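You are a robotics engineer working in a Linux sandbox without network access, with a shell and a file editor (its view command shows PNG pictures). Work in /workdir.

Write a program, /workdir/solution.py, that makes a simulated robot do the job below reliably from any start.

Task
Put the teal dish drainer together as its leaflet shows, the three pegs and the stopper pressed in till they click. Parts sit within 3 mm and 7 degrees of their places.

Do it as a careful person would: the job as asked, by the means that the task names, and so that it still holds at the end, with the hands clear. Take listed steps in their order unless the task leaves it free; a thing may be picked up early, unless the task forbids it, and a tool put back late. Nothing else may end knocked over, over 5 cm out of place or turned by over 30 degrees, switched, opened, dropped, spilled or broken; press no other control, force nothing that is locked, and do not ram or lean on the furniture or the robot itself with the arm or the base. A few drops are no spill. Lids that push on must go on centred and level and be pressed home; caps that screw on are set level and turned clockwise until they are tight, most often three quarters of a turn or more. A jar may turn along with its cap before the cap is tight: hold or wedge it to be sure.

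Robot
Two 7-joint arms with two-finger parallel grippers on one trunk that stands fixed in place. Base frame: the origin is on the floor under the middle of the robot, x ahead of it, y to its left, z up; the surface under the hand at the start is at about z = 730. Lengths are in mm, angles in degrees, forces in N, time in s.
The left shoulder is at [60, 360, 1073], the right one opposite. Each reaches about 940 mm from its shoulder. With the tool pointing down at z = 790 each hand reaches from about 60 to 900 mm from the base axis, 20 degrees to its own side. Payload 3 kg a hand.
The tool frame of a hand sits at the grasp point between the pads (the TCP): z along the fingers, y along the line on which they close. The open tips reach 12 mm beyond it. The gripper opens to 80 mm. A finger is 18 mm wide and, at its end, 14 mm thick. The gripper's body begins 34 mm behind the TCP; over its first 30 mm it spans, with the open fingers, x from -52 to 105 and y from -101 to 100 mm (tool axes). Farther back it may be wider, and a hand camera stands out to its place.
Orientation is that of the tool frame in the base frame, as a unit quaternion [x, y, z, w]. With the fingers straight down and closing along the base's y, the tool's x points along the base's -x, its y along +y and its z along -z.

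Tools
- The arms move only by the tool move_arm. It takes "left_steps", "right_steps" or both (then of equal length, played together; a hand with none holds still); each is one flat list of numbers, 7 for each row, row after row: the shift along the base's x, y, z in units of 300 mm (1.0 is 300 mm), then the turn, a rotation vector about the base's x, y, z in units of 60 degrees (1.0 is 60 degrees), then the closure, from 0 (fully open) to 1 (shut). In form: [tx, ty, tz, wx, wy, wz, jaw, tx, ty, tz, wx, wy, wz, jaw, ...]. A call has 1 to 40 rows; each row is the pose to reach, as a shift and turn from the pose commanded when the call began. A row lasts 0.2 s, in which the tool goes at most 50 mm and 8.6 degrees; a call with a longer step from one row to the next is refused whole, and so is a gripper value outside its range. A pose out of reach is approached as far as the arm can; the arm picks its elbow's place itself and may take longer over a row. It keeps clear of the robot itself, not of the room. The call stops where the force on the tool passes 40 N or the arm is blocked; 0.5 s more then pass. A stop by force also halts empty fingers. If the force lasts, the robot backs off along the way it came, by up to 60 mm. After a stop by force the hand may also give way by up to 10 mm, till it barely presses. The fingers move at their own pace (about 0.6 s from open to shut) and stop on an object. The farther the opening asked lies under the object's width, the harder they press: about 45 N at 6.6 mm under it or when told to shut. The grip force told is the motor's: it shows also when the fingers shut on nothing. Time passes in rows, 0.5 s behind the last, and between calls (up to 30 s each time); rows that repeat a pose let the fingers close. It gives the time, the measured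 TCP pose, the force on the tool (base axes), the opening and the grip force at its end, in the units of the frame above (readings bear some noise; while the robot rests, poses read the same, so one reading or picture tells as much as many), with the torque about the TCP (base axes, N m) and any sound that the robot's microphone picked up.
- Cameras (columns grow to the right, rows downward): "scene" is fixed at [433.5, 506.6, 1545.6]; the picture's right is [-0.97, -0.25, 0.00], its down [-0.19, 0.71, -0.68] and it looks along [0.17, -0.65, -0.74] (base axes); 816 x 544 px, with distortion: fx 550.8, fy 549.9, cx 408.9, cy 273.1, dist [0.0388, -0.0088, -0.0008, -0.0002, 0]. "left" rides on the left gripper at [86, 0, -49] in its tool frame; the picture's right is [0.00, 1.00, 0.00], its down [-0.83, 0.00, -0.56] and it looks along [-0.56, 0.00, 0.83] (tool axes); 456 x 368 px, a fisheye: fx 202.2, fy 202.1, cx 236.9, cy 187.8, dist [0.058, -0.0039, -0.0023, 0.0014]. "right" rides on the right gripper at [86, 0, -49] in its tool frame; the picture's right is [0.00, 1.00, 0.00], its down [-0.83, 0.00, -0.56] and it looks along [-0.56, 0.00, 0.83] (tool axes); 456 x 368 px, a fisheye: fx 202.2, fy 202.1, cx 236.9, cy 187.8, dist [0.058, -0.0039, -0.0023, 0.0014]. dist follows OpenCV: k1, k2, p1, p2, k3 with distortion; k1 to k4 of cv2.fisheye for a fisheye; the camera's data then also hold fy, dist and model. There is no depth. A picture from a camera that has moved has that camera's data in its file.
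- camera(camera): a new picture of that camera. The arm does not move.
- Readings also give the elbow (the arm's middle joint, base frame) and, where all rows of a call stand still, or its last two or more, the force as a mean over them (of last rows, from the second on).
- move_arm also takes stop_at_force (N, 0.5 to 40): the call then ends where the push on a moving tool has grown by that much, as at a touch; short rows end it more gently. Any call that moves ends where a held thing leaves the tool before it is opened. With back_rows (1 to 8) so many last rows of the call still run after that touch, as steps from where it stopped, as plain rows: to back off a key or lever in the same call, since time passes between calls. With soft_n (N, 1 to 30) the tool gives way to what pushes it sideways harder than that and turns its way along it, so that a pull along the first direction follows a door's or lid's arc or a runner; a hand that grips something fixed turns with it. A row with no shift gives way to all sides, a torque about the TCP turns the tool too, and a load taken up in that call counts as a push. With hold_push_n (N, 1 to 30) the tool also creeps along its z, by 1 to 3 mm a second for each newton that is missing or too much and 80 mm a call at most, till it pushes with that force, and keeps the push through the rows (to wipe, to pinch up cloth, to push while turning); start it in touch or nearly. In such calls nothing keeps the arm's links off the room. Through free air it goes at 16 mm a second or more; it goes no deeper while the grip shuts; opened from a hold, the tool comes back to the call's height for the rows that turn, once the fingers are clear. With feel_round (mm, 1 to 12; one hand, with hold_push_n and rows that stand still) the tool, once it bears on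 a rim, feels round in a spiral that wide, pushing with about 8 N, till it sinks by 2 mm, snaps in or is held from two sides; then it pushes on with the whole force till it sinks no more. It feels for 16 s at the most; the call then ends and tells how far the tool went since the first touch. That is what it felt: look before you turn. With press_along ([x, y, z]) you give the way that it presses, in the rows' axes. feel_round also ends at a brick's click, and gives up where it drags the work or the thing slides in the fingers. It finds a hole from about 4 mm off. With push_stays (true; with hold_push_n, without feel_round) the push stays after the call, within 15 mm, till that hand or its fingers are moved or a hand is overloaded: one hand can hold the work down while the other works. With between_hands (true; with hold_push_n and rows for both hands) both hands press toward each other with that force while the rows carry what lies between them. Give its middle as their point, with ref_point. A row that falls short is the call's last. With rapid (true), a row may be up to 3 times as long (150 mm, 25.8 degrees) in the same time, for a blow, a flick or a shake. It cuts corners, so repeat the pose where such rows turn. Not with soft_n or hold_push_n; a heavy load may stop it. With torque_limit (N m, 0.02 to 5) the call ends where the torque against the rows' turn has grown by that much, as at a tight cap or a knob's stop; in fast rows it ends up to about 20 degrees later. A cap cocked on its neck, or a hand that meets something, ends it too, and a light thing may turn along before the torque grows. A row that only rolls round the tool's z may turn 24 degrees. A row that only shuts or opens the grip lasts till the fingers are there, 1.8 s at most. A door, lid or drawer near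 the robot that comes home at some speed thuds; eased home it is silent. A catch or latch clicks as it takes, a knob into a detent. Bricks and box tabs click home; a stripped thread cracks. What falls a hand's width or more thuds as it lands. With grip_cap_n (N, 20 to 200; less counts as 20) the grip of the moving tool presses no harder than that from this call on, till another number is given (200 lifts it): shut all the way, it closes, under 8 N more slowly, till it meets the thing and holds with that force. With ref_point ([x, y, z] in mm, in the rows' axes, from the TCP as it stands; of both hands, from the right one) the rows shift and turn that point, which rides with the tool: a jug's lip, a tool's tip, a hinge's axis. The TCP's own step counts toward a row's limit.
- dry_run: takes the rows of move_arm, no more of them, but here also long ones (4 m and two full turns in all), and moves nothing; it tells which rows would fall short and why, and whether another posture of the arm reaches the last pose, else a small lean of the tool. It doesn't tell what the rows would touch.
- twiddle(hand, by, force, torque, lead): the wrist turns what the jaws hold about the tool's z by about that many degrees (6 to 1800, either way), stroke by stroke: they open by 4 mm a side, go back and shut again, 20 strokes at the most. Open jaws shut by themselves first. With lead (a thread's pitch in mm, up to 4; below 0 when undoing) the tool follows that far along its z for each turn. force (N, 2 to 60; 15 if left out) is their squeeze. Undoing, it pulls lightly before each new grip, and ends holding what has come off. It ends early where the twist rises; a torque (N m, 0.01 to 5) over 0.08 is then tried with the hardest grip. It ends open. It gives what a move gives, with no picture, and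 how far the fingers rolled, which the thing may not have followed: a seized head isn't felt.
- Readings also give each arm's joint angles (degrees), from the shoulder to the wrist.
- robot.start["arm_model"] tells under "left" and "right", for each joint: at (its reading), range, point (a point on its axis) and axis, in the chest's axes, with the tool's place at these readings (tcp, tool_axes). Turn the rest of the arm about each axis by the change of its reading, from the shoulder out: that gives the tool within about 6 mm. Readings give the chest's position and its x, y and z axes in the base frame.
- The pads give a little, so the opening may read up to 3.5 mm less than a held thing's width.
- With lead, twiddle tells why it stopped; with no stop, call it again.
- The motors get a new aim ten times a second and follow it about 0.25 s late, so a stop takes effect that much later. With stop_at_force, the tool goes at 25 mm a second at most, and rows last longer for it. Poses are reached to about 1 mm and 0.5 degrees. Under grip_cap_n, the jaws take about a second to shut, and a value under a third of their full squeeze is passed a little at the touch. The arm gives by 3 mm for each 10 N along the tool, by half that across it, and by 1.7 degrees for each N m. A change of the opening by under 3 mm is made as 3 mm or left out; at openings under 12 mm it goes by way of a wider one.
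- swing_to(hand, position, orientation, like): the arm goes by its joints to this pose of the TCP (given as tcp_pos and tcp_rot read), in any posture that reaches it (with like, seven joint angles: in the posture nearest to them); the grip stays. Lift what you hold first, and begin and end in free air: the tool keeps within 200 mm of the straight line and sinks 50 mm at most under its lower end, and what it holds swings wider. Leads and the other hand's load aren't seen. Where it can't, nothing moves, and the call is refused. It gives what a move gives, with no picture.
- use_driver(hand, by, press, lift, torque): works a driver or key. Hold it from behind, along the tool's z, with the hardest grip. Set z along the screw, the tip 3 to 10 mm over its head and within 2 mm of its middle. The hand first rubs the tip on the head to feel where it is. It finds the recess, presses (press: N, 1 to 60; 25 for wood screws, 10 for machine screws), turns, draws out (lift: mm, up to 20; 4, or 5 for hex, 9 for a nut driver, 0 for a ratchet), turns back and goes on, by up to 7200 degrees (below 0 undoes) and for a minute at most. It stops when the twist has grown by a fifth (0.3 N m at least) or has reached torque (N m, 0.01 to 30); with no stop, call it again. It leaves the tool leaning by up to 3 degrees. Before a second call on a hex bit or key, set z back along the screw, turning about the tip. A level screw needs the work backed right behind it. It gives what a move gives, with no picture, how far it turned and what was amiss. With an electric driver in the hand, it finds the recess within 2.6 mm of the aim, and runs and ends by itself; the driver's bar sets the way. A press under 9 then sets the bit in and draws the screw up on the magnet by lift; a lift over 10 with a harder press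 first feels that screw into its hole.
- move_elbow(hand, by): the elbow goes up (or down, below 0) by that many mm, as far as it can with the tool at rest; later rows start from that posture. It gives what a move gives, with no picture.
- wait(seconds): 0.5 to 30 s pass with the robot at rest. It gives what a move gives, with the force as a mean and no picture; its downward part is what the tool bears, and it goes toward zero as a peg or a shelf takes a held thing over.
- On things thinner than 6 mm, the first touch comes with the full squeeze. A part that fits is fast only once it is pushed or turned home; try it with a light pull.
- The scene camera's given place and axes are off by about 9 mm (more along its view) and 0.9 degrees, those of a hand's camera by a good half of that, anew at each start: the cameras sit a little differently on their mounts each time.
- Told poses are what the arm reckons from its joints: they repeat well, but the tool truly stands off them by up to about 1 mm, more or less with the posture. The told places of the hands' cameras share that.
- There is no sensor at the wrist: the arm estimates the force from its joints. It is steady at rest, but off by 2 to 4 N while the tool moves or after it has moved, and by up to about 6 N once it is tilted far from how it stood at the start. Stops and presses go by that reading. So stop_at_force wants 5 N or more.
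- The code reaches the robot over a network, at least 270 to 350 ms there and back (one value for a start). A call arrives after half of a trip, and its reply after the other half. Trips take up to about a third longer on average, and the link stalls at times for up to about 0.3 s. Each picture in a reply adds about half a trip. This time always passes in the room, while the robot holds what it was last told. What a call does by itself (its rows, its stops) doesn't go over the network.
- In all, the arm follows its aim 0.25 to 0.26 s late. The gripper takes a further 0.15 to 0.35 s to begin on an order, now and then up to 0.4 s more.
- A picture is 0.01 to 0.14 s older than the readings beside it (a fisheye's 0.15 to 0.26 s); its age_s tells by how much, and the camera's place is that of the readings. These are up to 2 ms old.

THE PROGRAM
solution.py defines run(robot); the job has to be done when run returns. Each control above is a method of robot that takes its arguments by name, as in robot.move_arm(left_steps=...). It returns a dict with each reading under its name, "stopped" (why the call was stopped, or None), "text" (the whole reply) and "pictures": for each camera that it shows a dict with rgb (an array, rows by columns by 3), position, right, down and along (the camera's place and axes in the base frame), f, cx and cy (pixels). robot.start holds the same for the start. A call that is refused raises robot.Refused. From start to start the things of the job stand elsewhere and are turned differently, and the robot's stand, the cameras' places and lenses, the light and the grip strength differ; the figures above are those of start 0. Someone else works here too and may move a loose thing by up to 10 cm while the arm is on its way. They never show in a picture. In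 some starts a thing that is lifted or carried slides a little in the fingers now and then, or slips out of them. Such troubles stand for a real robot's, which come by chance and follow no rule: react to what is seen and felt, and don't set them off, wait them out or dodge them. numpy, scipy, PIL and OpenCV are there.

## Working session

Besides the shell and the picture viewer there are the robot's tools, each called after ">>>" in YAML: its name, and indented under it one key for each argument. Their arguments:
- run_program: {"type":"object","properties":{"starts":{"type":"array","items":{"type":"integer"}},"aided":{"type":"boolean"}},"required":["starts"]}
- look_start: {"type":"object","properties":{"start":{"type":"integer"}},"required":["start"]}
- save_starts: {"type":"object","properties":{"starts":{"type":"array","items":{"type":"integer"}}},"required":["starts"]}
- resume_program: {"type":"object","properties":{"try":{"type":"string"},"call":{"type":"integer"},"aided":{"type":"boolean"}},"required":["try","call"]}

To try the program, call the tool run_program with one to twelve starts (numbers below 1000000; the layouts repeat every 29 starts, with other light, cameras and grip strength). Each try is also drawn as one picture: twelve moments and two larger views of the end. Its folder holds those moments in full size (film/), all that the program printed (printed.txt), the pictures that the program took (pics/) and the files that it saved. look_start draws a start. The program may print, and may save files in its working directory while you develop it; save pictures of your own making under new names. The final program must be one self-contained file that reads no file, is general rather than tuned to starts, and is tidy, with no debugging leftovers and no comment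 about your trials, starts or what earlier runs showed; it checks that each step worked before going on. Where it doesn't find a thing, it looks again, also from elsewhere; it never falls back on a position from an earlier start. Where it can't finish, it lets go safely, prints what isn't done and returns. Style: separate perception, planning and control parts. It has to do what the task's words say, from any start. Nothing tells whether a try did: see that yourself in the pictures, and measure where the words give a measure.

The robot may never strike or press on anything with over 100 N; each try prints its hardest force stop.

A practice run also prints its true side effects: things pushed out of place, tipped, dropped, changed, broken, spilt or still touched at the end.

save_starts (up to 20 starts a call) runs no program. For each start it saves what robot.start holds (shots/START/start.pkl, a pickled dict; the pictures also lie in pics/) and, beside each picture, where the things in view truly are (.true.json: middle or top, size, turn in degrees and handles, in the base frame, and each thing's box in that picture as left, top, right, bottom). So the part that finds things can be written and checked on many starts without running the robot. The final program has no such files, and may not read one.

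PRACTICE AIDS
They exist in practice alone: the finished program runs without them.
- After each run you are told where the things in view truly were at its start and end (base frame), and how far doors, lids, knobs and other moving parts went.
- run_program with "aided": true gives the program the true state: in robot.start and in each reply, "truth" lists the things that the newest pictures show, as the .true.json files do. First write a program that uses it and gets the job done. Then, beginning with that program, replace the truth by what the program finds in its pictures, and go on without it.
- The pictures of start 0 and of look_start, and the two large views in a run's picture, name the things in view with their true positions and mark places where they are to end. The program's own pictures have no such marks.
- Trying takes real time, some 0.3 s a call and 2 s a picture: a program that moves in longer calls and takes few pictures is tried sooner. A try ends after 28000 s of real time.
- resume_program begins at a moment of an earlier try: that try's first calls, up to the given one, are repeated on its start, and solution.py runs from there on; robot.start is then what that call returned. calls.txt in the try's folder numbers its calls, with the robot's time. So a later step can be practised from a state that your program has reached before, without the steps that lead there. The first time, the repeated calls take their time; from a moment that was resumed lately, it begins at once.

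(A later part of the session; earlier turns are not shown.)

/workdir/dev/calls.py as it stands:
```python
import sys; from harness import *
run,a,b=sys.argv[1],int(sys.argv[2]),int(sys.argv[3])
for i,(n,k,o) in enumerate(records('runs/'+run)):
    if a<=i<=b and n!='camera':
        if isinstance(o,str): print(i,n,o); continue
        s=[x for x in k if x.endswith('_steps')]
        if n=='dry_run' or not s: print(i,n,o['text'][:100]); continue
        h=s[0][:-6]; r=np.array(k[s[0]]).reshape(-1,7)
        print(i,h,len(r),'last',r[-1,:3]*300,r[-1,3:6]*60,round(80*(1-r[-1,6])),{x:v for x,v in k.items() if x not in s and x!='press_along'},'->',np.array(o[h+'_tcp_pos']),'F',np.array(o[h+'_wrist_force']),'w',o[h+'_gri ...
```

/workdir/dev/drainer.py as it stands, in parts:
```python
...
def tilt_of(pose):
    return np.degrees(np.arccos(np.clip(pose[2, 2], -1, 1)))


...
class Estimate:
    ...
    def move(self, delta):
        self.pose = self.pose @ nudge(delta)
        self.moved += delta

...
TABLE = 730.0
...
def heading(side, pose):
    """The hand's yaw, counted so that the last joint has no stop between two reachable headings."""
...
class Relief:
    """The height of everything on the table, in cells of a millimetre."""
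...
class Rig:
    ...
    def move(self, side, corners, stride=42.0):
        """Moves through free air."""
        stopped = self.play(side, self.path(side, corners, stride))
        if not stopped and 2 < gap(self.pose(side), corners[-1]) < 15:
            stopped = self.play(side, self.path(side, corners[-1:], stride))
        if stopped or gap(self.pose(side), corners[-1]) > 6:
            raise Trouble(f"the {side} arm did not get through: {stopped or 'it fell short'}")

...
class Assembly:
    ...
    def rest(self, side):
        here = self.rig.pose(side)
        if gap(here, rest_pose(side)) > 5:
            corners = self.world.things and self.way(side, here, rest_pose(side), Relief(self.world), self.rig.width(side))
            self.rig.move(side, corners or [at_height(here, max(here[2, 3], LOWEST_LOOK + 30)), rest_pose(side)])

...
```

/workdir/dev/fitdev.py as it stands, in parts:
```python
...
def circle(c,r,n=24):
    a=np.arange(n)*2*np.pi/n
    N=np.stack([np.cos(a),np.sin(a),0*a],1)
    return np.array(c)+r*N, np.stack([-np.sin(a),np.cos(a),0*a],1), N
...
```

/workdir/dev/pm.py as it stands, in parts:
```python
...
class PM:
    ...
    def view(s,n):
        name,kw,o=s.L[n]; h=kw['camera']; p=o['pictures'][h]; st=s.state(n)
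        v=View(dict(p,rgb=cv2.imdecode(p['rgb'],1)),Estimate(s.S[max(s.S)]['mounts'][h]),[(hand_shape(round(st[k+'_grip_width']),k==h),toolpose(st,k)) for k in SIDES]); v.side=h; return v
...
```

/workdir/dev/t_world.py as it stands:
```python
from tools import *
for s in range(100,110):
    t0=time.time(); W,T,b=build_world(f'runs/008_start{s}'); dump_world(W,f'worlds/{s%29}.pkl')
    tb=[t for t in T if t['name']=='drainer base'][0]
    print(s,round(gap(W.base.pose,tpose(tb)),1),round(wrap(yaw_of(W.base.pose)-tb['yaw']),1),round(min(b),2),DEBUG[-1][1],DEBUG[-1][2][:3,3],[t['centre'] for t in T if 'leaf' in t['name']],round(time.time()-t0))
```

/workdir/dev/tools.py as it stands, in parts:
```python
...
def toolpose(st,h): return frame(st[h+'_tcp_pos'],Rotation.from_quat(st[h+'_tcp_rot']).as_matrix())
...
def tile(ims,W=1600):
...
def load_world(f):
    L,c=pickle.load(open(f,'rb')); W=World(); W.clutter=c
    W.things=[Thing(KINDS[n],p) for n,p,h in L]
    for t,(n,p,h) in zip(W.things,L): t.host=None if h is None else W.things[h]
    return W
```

```bash
cd /workdir && sed -n '12,$p' runs/016_start117/dbg.txt | grep -v '^ *File\|^    [ a-z~^]' | cut -c1-150; ./py dev/calls.py 016_start117 45 101
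```

```text
  41    83s plan ('stopper', 'right', (3.0), 0) [ 0.  0. 21.] [ 0. -0. 15.]
  44   121s track stopper 0.56 [ 1.2  0.3 -0.2] [0. 0. 0.]
  51   134s DRY left hand would fall short: row 12, 13, 14 (row 12: the arm would meet the other arm; short by 32.0 mm and 3.0 degrees; no clear postu
  55   140s track base 0.77 [-0.5 -0.5  0.6] [-0.   0.   0.1]
  55   140s held [0.46, 0.41] [-1.2 -0.7 21.9] [-0.6  4.2 15. ]
  58   146s touch ((3.9), array([-0.2,  0.3])) 
  63   152s track base 0.78 [-0.  -0.2  0.1] [ 0.   0.  -0.1]
  63   152s held [0.46, 0.43] [-1.9 -0.8 22.3] [-0.6  3.7 15. ]
  66   158s touch ((3.3), array([0.5, 0.6])) 
  71   163s track base 0.77 [-0.2  0.2 -0.3] [-0.   0.   0.1]
  71   163s held [0.46, 0.4] [-2.5 -1.  22.5] [-0.5  2.8 15. ]
  74   169s touch ((3.6), array([-0.1,  0.9])) 
  79   174s track base 0.79 [-0.5 -0.3 -0.1] [-0.   0.   0.1]
  79   174s held [0.5, 0.46] [-1.4 -0.6 22.2] [-0.7  4.7 15. ]
  82   180s touch ((3.4), array([ 0.3, -0.1])) 
  87   186s track base 0.76 [-0.   0.1 -0.1] [-0.   0.   0.1]
  87   186s held [0.4, 0.47] [-4.  -1.4 10.5] [ 0.8 -7.2 15. ]
  90   191s touch ((11.9), array([0.4, 0.5])) 
  94   194s track base 0.77 [ 1.3 -2.7 -0.2] [-0.   0.  -0.6]
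  94   194s held [0.35, 0.47] [14.3  4.  -4.9] [  2.6 -18.6  14.9]
  95   197s STOP stopped in row 5 (right hand): the force on the tool passed its limit at 43 N (the readings are from after the stop); the commanded p
  95   197s PRINT Trouble: the right arm did not get through: stopped in row 5 (right hand): the force on the tool passed its limit at 43 N (the readi
 100   212s held [0.32, 0.42] [ 19.2   5.6 -13.1] [  1.6 -12.   14.9]
 101   214s STOP stopped in row 7 (right hand): the force on the tool passed its limit at 40 N (the readings are from after the stop); the commanded p
 101   214s Traceback (most recent call last):
drainer.Trouble: the right arm did not get through: stopped in row 5 (right hand): the force on the tool passed its limit at 43 N (the readings are fr

During handling of the above exception, another exception occurred:

Traceback (most recent call last):
drainer.Trouble: the right arm did not get through: stopped in row 7 (right hand): the force on the tool passed its limit at 40 N (the readings are fr

 101   214s cpu 34 mem 288
45 right 3 last [  0.8   0.3 -27.9] [-0.   0.1 -0.1] 44 {} -> [ 600.9 -183.2  769.4] F [-2.5 -2.1  1.6] w 44.1  
46 right 5 last [ -0.4   0.2 -19.7] [ 0.  -0.2 -0.2] 44 {'stop_at_force': 7.0} -> [ 600.1 -182.9  749.8] F [-0.2  0.3  1.9] w 44.1  
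47 right 5 last [0. 0. 0.] [0. 0. 0.] 0 {} -> [ 600.1 -182.8  749.9] F [-0.4 -0.8  2. ] w 21.7  
48 right 5 last [ 0.  0. 26.] [0. 0. 0.] 0 {} -> [ 600.7 -182.8  775.8] F [ 0.  -0.6 -0.4] w 21.7  
49 right 8 last [-110.7   98.9   29.5] [ 0.1 -0.2  3.4] 0 {} -> [488.9 -83.6 805.4] F [ 0.6 -0.3  1.8] w 21.7  
50 right 8 last [  1.1  -0.3 -30.1] [-0.4 -0.1  0.1] 0 {'stop_at_force': 7.0} -> [490.1 -84.1 775.2] F [-0.7 -0.2  3.2] w 22.4  
51 dry_run left hand would fall short: row 12, 13, 14 (row 12: the arm would meet the other arm; short by 32.0 
52 dry_run every row is in reach
53 left 21 last [  84.7 -349.6 -123.2] [ -23.3  -17.6 -102.8] 80 {} -> [534.3  79.8 926.6] F [-1.4  1.3  2.9] w 80.0  
56 right 2 last [-1.8  0.1 -3.3] [-1.   4.  -0.4] 0 {} -> [488.7 -84.2 772.8] F [-0.6 -0.5  0.5] w 22.6  
57 right 2 last [-0.2 -0.  -5.5] [0.2 0.1 0.4] 0 {} -> [488.9 -84.3 766.5] F [-1.4  0.8  1.7] w 22.6  
58 right 8 last [ -0.4   0.1 -10.7] [-0.1 -0.3 -0.1] 0 {'stop_at_force': 6} -> [488.3 -83.9 761.7] F [ 0.  -0.8 -0.9] w 22.6  stopped in row 5 (right hand): the force on the tool changed
59 right 8 last [0. 0. 0.] [0. 0. 0.] 0 {'hold_push_n': 10} -> [488.8 -83.8 761.4] F [-1.2 -0.5  9.2] w 22.6  
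60 right 4 last [ 0.   0.  15.4] [0. 0. 0.] 0 {} -> [488.  -84.1 772. ] F [ 1.5 -0.7  2.2] w 22.6  
61 right 2 last [0.8 0.3 4.8] [ 0.1  0.  -0. ] 0 {} -> [488.6 -83.4 776.8] F [1.1 0.6 0.3] w 22.6  
64 right 2 last [-1.4 -1.2 -4.4] [-0.1 -0.1 -0.2] 0 {} -> [487.7 -84.3 772.8] F [ 0.9 -0.8  0.9] w 22.6  
65 right 2 last [-0.5 -0.3 -4.9] [-0.1 -0.1 -0.2] 0 {} -> [487.  -85.3 768.1] F [ 0.3 -1.1 -0.4] w 22.6  
66 right 9 last [  0.2   0.7 -11.7] [-0.  -0.1  0.3] 0 {'stop_at_force': 6} -> [487.7 -84.  761.7] F [0.1 0.3 1.8] w 22.6  stopped in row 6 (right hand): the force on the tool changed
67 right 8 last [0. 0. 0.] [0. 0. 0.] 0 {'hold_push_n': 10} -> [487.9 -84.1 761.5] F [-0.3  0.8  8.5] w 22.6  
68 right 4 last [ 0.   0.  15.9] [0. 0. 0.] 0 {} -> [487.  -84.8 774.1] F [ 0.3 -1.1  1.6] w 22.6  
69 right 2 last [0.9 0.7 3.3] [ 0.1 -0.1 -0. ] 0 {} -> [487.9 -83.9 777.4] F [-1.6 -1.   0.9] w 22.6  
72 right 2 last [-0.9 -0.1 -5. ] [ 0.1 -0.9 -0.2] 0 {} -> [487.7 -83.7 772.7] F [-0.8 -1.2  1. ] w 22.6  
73 right 2 last [-0.7 -0.3 -4.8] [0.3 0.1 0.2] 0 {} -> [486.5 -84.6 767.2] F [-0.6 -1.6  3.5] w 22.6  
74 right 8 last [  0.5   0.6 -10.8] [-0.4  0.   0.2] 0 {'stop_at_force': 6} -> [486.9 -83.1 762. ] F [ 1.4 -1.   3.6] w 22.6  stopped in row 6 (right hand): the force on the tool changed
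75 right 8 last [0. 0. 0.] [0. 0. 0.] 0 {'hold_push_n': 10} -> [487.2 -83.  761.7] F [-0.1 -1.  10.2] w 22.6  
76 right 4 last [ 0.   0.  15.7] [0. 0. 0.] 0 {} -> [487.  -83.5 774.5] F [0.8 0.  0.7] w 22.6  
77 right 2 last [0.2 0.5 2.9] [ 0.1  0.  -0.1] 0 {} -> [487.1 -83.3 777.4] F [-0.9  0.6 -0.6] w 22.6  
80 right 2 last [ 0.9 -1.5 -5.2] [-0.4  2.  -0.2] 0 {} -> [488.4 -85.1 772.4] F [-0.3  0.6  0. ] w 22.6  
81 right 2 last [-0.4  0.3 -4.7] [-0.1 -0.2  0.2] 0 {} -> [487.4 -84.5 767.9] F [-0.5 -0.8  2.6] w 22.6  
82 right 9 last [  0.6  -0.3 -11.7] [-0.3 -0.1 -0.2] 0 {'stop_at_force': 6} -> [488.3 -84.9 761.6] F [ 0.5 -2.1  4.4] w 22.6  stopped in row 6 (right hand): the force on the tool changed
83 right 8 last [0. 0. 0.] [0. 0. 0.] 0 {'hold_push_n': 10} -> [488.8 -84.8 761.3] F [-0.8 -3.1 11.6] w 22.6  
84 right 4 last [ 0.   0.  15.9] [0. 0. 0.] 0 {} -> [488.5 -84.5 774.3] F [0.9 0.7 0.5] w 22.6  
85 right 2 last [ 0.3 -0.3  2.9] [-0.1  0.1 -0.1] 0 {} -> [488.9 -84.8 777.5] F [ 0.4 -1.2  0.5] w 22.6  
88 right 4 last [ -2.   -0.4 -16.9] [  4.1 -11.4   0.5] 0 {} -> [486.7 -84.9 761.5] F [ 2.1 -0.4  3.5] w 22.6  
89 right 2 last [ 0.2 -0.3 -5.4] [-0.4  0.2 -0.2] 0 {} -> [488.1 -84.7 757.5] F [ 1.6 -0.6  8.5] w 22.6  
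90 right 10 last [ -1.2  -0.5 -12.9] [ 0.2 -0.1 -0.2] 0 {'stop_at_force': 6} -> [487.3 -84.7 758.5] F [0.9 2.5 4.3] w 22.6  stopped in row 4 (right hand): the force on the tool changed
91 right 3 last [0.  0.  7.1] [0. 0. 0.] 0 {} -> [485.3 -86.4 764.3] F [1.5 0.  0.7] w 22.6  
92 right 2 last [2.  1.7 1.3] [0. 0. 0.] 0 {} -> [488.2 -84.6 765.2] F [-0.2 -0.2  2.1] w 22.6  
95 right 5 last [ 11.3   4.6 -20.2] [  3.8 -10.7  -0.7] 0 {} -> [496.3 -81.3 758.3] F [-1.4 -1.6  4.3] w 22.8  stopped in row 5 (right hand): the force on the tool passed 
96 left 21 last [-84.6 350.  123.2] [ 23.   17.7 103.1] 80 {} -> [ 449.4  429.7 1050.1] F [-0.4  1.9  1.8] w 80.0  
97 right 11 last [118.3 -98.   67.5] [ 0.2 -0.8 -2.2] 0 {} -> [ 615.5 -179.3  825.2] F [ 0.1 -2.2  0.7] w 22.8  
98 right 19 last [ -0.7   0.2 -89.4] [-0.   0.3 -0.1] 0 {'stop_at_force': 7.0} -> [ 615.1 -179.5  745.5] F [ 0.  -1.1  3.4] w 22.8  stopped in row 18 (right hand): the force on the tool change
99 right 3 last [ 0.  0. 12.] [0. 0. 0.] 0 {} -> [ 614.2 -179.   757.1] F [ 0.1 -2.9  1.6] w 22.8  
101 right 7 last [  5.5   1.5 -34.5] [-1.9  6.6 -0.2] 0 {} -> [ 619.9 -178.9  744.9] F [-0.7 -1.1  7.4] w 22.6  stopped in row 7 (right hand): the force on the tool passed 
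```

```bash
cd /workdir && ./py dev/pm.py 016_start117 load 8 54 55 78 79
```

```text
(no output)
```

View /workdir/v/pm.png

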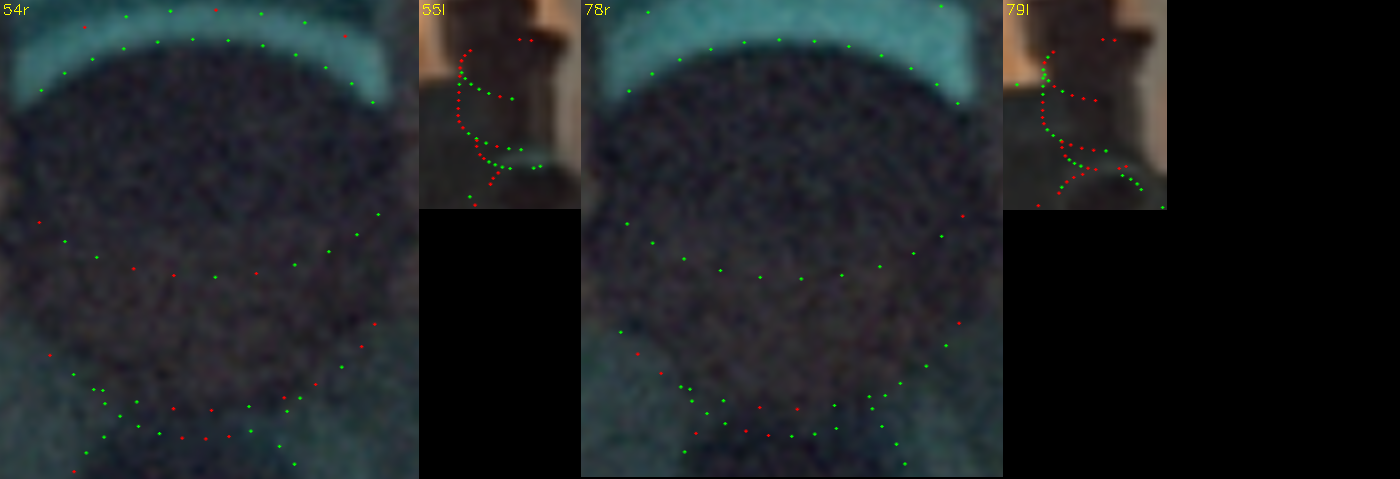

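```bash
cd /workdir && cat > /tmp/j.py <<'E'
from pm import *
P=PM(sys.argv[1]); last={}
for i,(n,k,o) in enumerate(P.L):
    if n=='move_arm' and not isinstance(o,str):
        h=[x for x in k if x.endswith('_steps')][0][:-6]; j=np.array(o[h+'_joint angles']); p=toolpose(o,h)
        if h not in last or np.abs(j-last[h]).max()>35:
            hd=heading(h,p); x,y=(p[:3,3]-SHOULDERS[h])[:2]
            print(i,h[0],j.round(),'elbow',np.round(o[h+'_elbow']),'tcp',p[:3,3].round(),'rel yaw',round(hd[0]-np.degrees(np.arctan2(y,x))),'tilt',round(tilt_of(p@DOWN))); last[h]=j
print({h:[j['range'] for j in P.L[0][2]['arm_model'][h]['joints']] if 'joints' in P.L[0][2]['arm_model'][h] else P.L[0][2]['arm_model'][h] for h in ['left']})
E
./py /tmp/j.py 016_start100 | cut -c1-1500
```

```text
1 l [  1. -26. -10. 148.  -5.  58.  -6.] elbow [  -4.  376. 1393.] tcp [ 450.  430. 1050.] rel yaw -10 tilt 0
2 r [  1. -26. -11. 148.  -6.  58.  -6.] elbow [  -4. -377. 1393.] tcp [ 450. -431. 1050.] rel yaw 10 tilt 0
8 l [ 4. 35. -2. 85.  1. 60.  2.] elbow [ 307.  346. 1286.] tcp [770. 329. 960.] rel yaw 2 tilt 0
12 l [  3. -26. -13. 148.  -6.  58.  -5.] elbow [  -5.  382. 1392.] tcp [ 450.  429. 1050.] rel yaw -10 tilt 0
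18 r [ 4. 35. -2. 85.  1. 60.  2.] elbow [ 307. -345. 1286.] tcp [ 770. -329.  960.] rel yaw -2 tilt 0
22 r [  4. -26. -13. 148.  -7.  58.  -5.] elbow [  -3. -382. 1393.] tcp [ 451. -430. 1049.] rel yaw 10 tilt 0
23 l [ 35.  47.   7.  77. -17.  61. 114.] elbow [ 287.  186. 1230.] tcp [632. -95. 880.] rel yaw 103 tilt 10
25 l [ 34.  24.   6. 121. -50.  23.  84.] elbow [ 222.  240. 1330.] tcp [534. -40. 880.] rel yaw 40 tilt 25
27 l [20. 64. 22. 46. -9. 89. 35.] elbow [ 347.  220. 1140.] tcp [674. -39. 879.] rel yaw 33 tilt 20
29 l [ -5.  40.  38. 103. -24.  40. -32.] elbow [ 316.  331. 1274.] tcp [643.  17. 880.] rel yaw -45 tilt 10
31 l [   1.   56.   44.   76.  -40.   64. -100.] elbow [ 354.  297. 1200.] tcp [690. -21. 880.] rel yaw -119 tilt 0
33 l [-46. -30.  34. 147.  19.  60. -25.] elbow [  23.  257. 1381.] tcp [ 450.  430. 1050.] rel yaw -10 tilt 0
34 r [ 30.  37.   6.  93. -17.  52. 111.] elbow [ 278. -224. 1274.] tcp [633.  14. 880.] rel yaw -98 tilt 10
36 r [ 30.  18.   2. 131. -56.  16.  83.] elbow [ 209. -271. 1349.] tcp [533. -41. 880.] rel yaw -34 tilt 25
38 r [12. 52. 21. 68. -7. 80. 30.] elbow [ 344. -271. 1207.] tcp [673. -39. 880.] rel yaw -27 tilt 20
40 r [-14.  34.  38. 112. -20.  36. -40.] elbow [ 296. -365. 1298.] tcp [642. -99. 880.] rel yaw 51 tilt 10
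42 r [  -8.   49.   43.   89.  -38.   58. -104.] elbow [ 342. -343. 1237.] tcp [690. -59. 880.] rel yaw 125 tilt 0
44 r [-46. -31.  34. 147.  19.  60. -25.] elbow [  22. -254. 1380.] tcp [ 450. -430. 1050.] rel yaw 10 tilt 0
46 r [ -30.   56.   36.   83.  -38.   54. -126.] elbow [ 344. -467. 1194.] tcp [ 774. -385.  810.] rel yaw 145 tilt 0
54 r [ -28.   32.   50.  122.  -38.   42. -106.] elbow [ 278. -403. 1312.] tcp [ 584. -147.  865.] rel yaw 131 tilt 0
57 l [-15.  20.  49. 131.   7.  17. -52.] elbow [ 231.  341. 1350.] tcp [541.  16. 928.] rel yaw -40 tilt 25
69 l [-47. -30.  34. 147.  19.  60. -26.] elbow [  24.  254. 1380.] tcp [ 450.  430. 1050.] rel yaw -10 tilt 0
70 r [-54. -33.  44. 147.  26.  60. -36.] elbow [  36. -228. 1371.] tcp [ 456. -417. 1040.] rel yaw 15 tilt 1
73 l [ -9.  31.  42. 134. -45.  29. -19.] elbow [ 283.  340. 1311.] tcp [453.  55. 797.] rel yaw -50 tilt 0
79 l [  2.  61.  35.  74. -37.  56. -43.] elbow [ 367.  299. 1165.] tcp [721.  25. 801.] rel yaw -60 tilt 0
82 r [-26.  22.  48. 131. -23.  12.  -6.] elbow [ 238. -378. 1346.] tcp [601. -97. 934.] rel yaw 19 tilt 25
100 r [-55. -34.  42. 147.  25.  62. -31.] elbow [  33. -225. 1369.] tcp [ 450. -430. 1050.] rel yaw 10 tilt 0
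102 l [ -6.  62.  17.  68. -23.  39.  15.] elbow [ 377.  367. 1149.] tcp [856. 276. 798.] rel yaw 4 tilt 14
112 l [-17.  63.  32.  68. -34.  58. -73.] elbow [ 373.  409. 1152.] tcp [813. 308. 798.] rel yaw -88 tilt 0
118 l [ -1.  51.  36.  95. -38.  48. -35.] elbow [ 348.  316. 1221.] tcp [642.  20. 802.] rel yaw -57 tilt 0
121 r [-33.   9.  61. 146.  -0.   6. -19.] elbow [ 175. -349. 1379.] tcp [522. -99. 934.] rel yaw 16 tilt 25
133 r [-57. -35.  44. 146.  26.  63. -32.] elbow [  36. -219. 1367.] tcp [ 450. -429. 1049.] rel yaw 10 tilt 0
141 l [  2.  36.  27.  96. -20.  53.  39.] elbow [ 304.  316. 1286.] tcp [678.  78. 911.] rel yaw 27 tilt 0
144 r [-32.  21.  59. 129.  -9.  19. -30.] elbow [ 228. -382. 1352.] tcp [593. -70. 967.] rel yaw 31 tilt 25
156 r [-59. -36.  46. 146.  28.  64. -33.] elbow [  39. -209. 1362.] tcp [ 450. -429. 1050.] rel yaw 10 tilt 0
158 l [-31.  30.  40. 118. -30.  42. -58.] elbow [ 271.  423. 1314.] tcp [641. 271. 870.] rel yaw -77 tilt 0
164 l [  4.  37.  28.  92. -21.  56.  42.] elbow [ 306.  306. 1280.] tcp [679.  50. 924.] rel yaw 30 tilt 0
167 r [-36.  20.  61. 131.  -4.  20. -37.] elbow [ 219. -388. 1357.] tcp [595. -96. 965.] rel yaw 34 tilt 25
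179 r [-60. -37.  46. 146.  29.  64. -34.] elbow [  40. -206. 1361.] tcp [ 450. -430. 1051.] rel yaw 10 tilt 0
181 l [-35.  25.  44. 127. -29.  38. -57.] elbow [ 247.  421. 1334.] tcp [601. 269. 870.] rel yaw -77 tilt 0
187 l [ -11.   51.   54.   85.  -44.   66. -126.] elbow [ 344.  346. 1233.] tcp [681.  23. 924.] rel yaw -149 tilt 0
190 r [-42.  18.  64. 133.   0.  20. -42.] elbow [ 208. -392. 1362.] tcp [ 596. -124.  966.] rel yaw 36 tilt 25
202 r [-62. -38.  48. 146.  30.  65. -35.] elbow [  44. -200. 1357.] tcp [ 449. -430. 1050.] rel yaw 10 tilt 0
215 l [-58.  29.  61. 138. -12.  26. -75.] elbow [ 221.  481. 1330.] tcp [562. 265. 869.] rel yaw -75 tilt 20
222 l [   3.   67.   54.   51.  -34.   94. -134.] elbow [ 366.  278. 1154.] tcp [683.  -6. 925.] rel yaw -146 tilt 20
225 r [-98. -22. 125. 128.  62.  25. -65.] elbow [ 148. -207. 1348.] tcp [592. -96. 939.] rel yaw 18 tilt 25
237 r [-62. -38.  48. 146.  30.  65. -35.] elbow [  43. -200. 1357.] tcp [ 450. -430. 1050.] rel yaw 10 tilt 0
239 l [-42.  14.  51. 142. -21.  30. -60.] elbow [ 196.  395. 1368.] tcp [522. 263. 870.] rel yaw -75 tilt 0
245 l [ 10.  47.  31.  76. -25.  64.  47.] elbow [ 328.  268. 1236.] tcp [686. -33. 926.] rel yaw 35 tilt 0
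248 r [-48.  13.  64. 135.  14.  22. -58.] elbow [ 188. -389. 1372.] tcp [ 600. -181.  966.] rel yaw 42 tilt 25
260 r [-63. -38.  48. 146.  31.  65. -36.] elbow [  45. -195. 1355.] tcp [ 449. -430. 1050.] rel yaw 10 tilt 0
261 l [-30. -26.  19. 147.  10.  58. -18.] elbow [  12.  301. 1391.] tcp [ 450.  430. 1050.] rel yaw -10 tilt 0
263 r [-142.  -61.  136.   67.   41.   68.  -54.] elbow [ 336. -218. 1176.] tcp [ 806. -212.  881.] rel yaw 37 tilt 0
269 r [-97. -46. 126.  94.  42.  62. -32.] elbow [ 158. -108. 1256.] tcp [580.  77. 924.] rel yaw 8 tilt 0
272 l [ -1.  -4.  11. 142.  41.  37. -97.] elbow [ 122.  345. 1393.] tcp [537. 241. 966.] rel yaw -61 tilt 25
285 l [-27. -26.  16. 148.   8.  58. -17.] elbow [   9.  309. 1391.] tcp [ 450.  430. 1050.] rel yaw -10 tilt 0
287 r [-140.  -62.  136.   63.   41.   69.  -95.] elbow [ 333. -208. 1167.] tcp [ 803. -167.  880.] rel yaw 79 tilt 0
293 r [-96. -42. 122. 104.  41.  58. -83.] elbow [ 153. -125. 1279.] tcp [585.   6. 924.] rel yaw 59 tilt 0
297 l [  -8.   30.   25.   94.   10.   66. -113.] elbow [ 288.  356. 1307.] tcp [682. 154. 974.] rel yaw -104 tilt 22
311 l [-23. -23.  16. 147.   9.  54. -25.] elbow [  22.  318. 1395.] tcp [ 473.  403. 1043.] rel yaw -18 tilt 2
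314 r [-133.  -63.  130.   68.   58.   65.  -71.] elbow [ 316. -181. 1167.] tcp [ 800. -122.  880.] rel yaw 45 tilt 10
320 r [-100.  -42.  127.  117.   62.   42.  -76.] elbow [ 169. -128. 1276.] tcp [588. -67. 849.] rel yaw 34 tilt 10
323 l [  8.  -1.  25. 144.  37.  18. -60.] elbow [ 122.  316. 1390.] tcp [503.  83. 966.] rel yaw -27 tilt 25
343 l [-25. -26.  14. 148.   7.  58. -16.] elbow [   8.  314. 1392.] tcp [ 449.  430. 1050.] rel yaw -10 tilt 0
345 r [-106.  -22.  110.  151.   46.   29. -112.] elbow [ 174. -241. 1355.] tcp [ 470. -390.  841.] rel yaw 79 tilt 0
351 r [-113.  -47.  130.  108.   48.   48.  -86.] elbow [ 223. -137. 1248.] tcp [ 641. -132.  830.] rel yaw 57 tilt 0
359 l [  3.  51.  30.  68.   2.  69. -98.] elbow [ 348.  304. 1216.] tcp [726.  16. 945.] rel yaw -93 tilt 25
371 l [-24. -26.  13. 148.   7.  58. -16.] elbow [   7.  316. 1392.] tcp [ 450.  430. 1050.] rel yaw -10 tilt 0
380 r [-116.  -58.  118.   88.   54.   68.  -11.] elbow [ 251. -131. 1207.] tcp [ 717. -127.  898.] rel yaw -16 tilt 0
386 l [ -2.  49.  29.  65.   3.  69. -89.] elbow [ 346.  331. 1227.] tcp [773.  85. 989.] rel yaw -84 tilt 25
397 l [-24. -26.  14. 148.   7.  57. -16.] elbow [   7.  314. 1392.] tcp [ 450.  429. 1050.] rel yaw -10 tilt 0
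399 r [-140.  -54.  132.   83.   42.   62. -121.] elbow [ 319. -222. 1216.] tcp [ 772. -297.  885.] rel yaw 100 tilt 0
423 r [-64. -39.  49. 146.  32.  65. -36.] elbow [  47. -192. 1352.] tcp [ 450. -430. 1049.] rel yaw 10 tilt 0
{'left': {'at': [13.09, -8.74, 5.46, 144.67, 1.2, 44.0, 17.61], 'range': [[-164.0, 164.0], [-99.0, 99.0], [-164.0, 164.0], [6.0, 174.0], [-164.0, 164.0], [-33.0, 179.0], [-209.0, 119.0]], 'point': [[60.0, 360.0, 0.0], [60.0, 360.0, 0.0], [13.2, 370.9, 312.3], [90.5, 344.8, 324.8], [400.9, 244.4, 106.1], [400.9, 244.4, 106.1], [484.8, 217.7, -0.8]], 'axis': [[0.0, 0.0, -1.0], [0.2265, 0.974, 0.0], [0.1481, -0.0344, -0.9884], [0.3171, 0.9483, 0.0145], [-0.6625, 0.2106, 0.7188], [0.3027, 0.9531, -0.0001], [-0.0007, 0.0004, 1.0]], 'slides': [False, False, False, False, False, False, False], 'tcp': [484.9, 217.7, -100.8], 'tool_axes': [[-1.0, 0.0002, -0.0007], [0.0002, 1.0, -0.0004], [0.0007, -0.0004, -1.0]]}}
```

```bash
cd /workdir
cat > dev/top.py <<'E'
from tools import *
def top(W,sc=.6,extra=()):
    R=Relief(W); h=(R.grown[1]-TABLE)[60:850,100:1300]; im=cv2.applyColorMap((np.sqrt(h.clip(0,130)/130)*255).astype(np.uint8),cv2.COLORMAP_VIRIDIS)
    for pts,col in extra:
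        q=(pts[:,1::-1]-[-650,310]).round().astype(np.int32); cv2.polylines(im,[cv2.convexHull(q)],True,col,2)
    for y in (360,-360): cv2.circle(im,(y+650,60-310),790,(255,255,255),1)
    return cv2.resize(im[::-1,::-1],None,fx=sc,fy=sc,interpolation=cv2.INTER_AREA)
if __name__=='__main__': cv2.imwrite('v/top.png',tile([top(load_world(f'worlds/{s}.pkl'),.55) for s in sys.argv[1:]],1320))
E
./py dev/top.py 14 17 19 21
```

```text
(no output)
```

View /workdir/v/top.png

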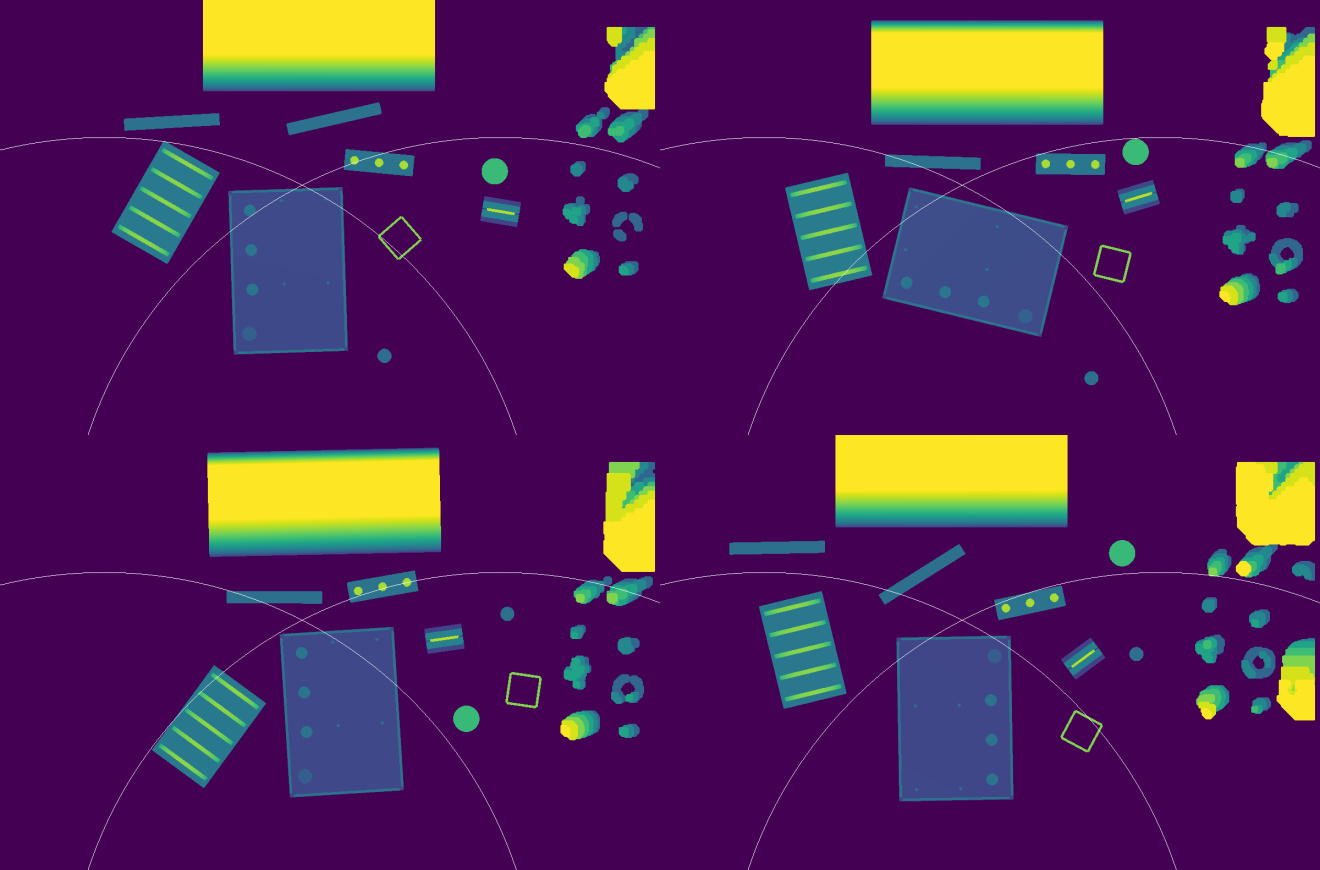

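```bash
cd /workdir && sed -i 's/for s in range(100,110):/for s in map(int,sys.argv[1:]):/' dev/t_world.py && (./py dev/t_world.py 104 100 & ./py dev/t_world.py 106 ; wait) && (./py dev/t_plan.py 17 & ./py dev/t_plan.py 19; wait) && ./py dev/top.py 17 19
```

```text
106 1.4 -0.4 0.78 [0.78, 0.34, 0.35] [883.14 -42.05 730.45] [[978.0, -39.0, 863.0]] 27
104 1.0 0.3 0.82 [0.75, 0.19, 0.26] [873.88 -45.1  731.31] [[968.0, -45.0, 863.0]] 26
100 1.0 0.3 0.83 [0.72, 0.49, 0.46] [855.1  -83.59 731.59] [[948.0, -79.0, 863.0]] 24
19: [was 99.0 3s DRAG l5.0 [805.  50.]->[766.  83.] l21] rai l5.2/l10 [was 99.0 3s DRAG l7.1 [842.  30.]->[782. 133.] l35]  17
17: [was 99.0 2s DRAG l9.1 [805.  53.]->[781.  45.] l21] rai l6.4 [was 99.0 2s DRAG l9.8 [842.  31.]->[781. -21.] l35] div l4.5  17
```

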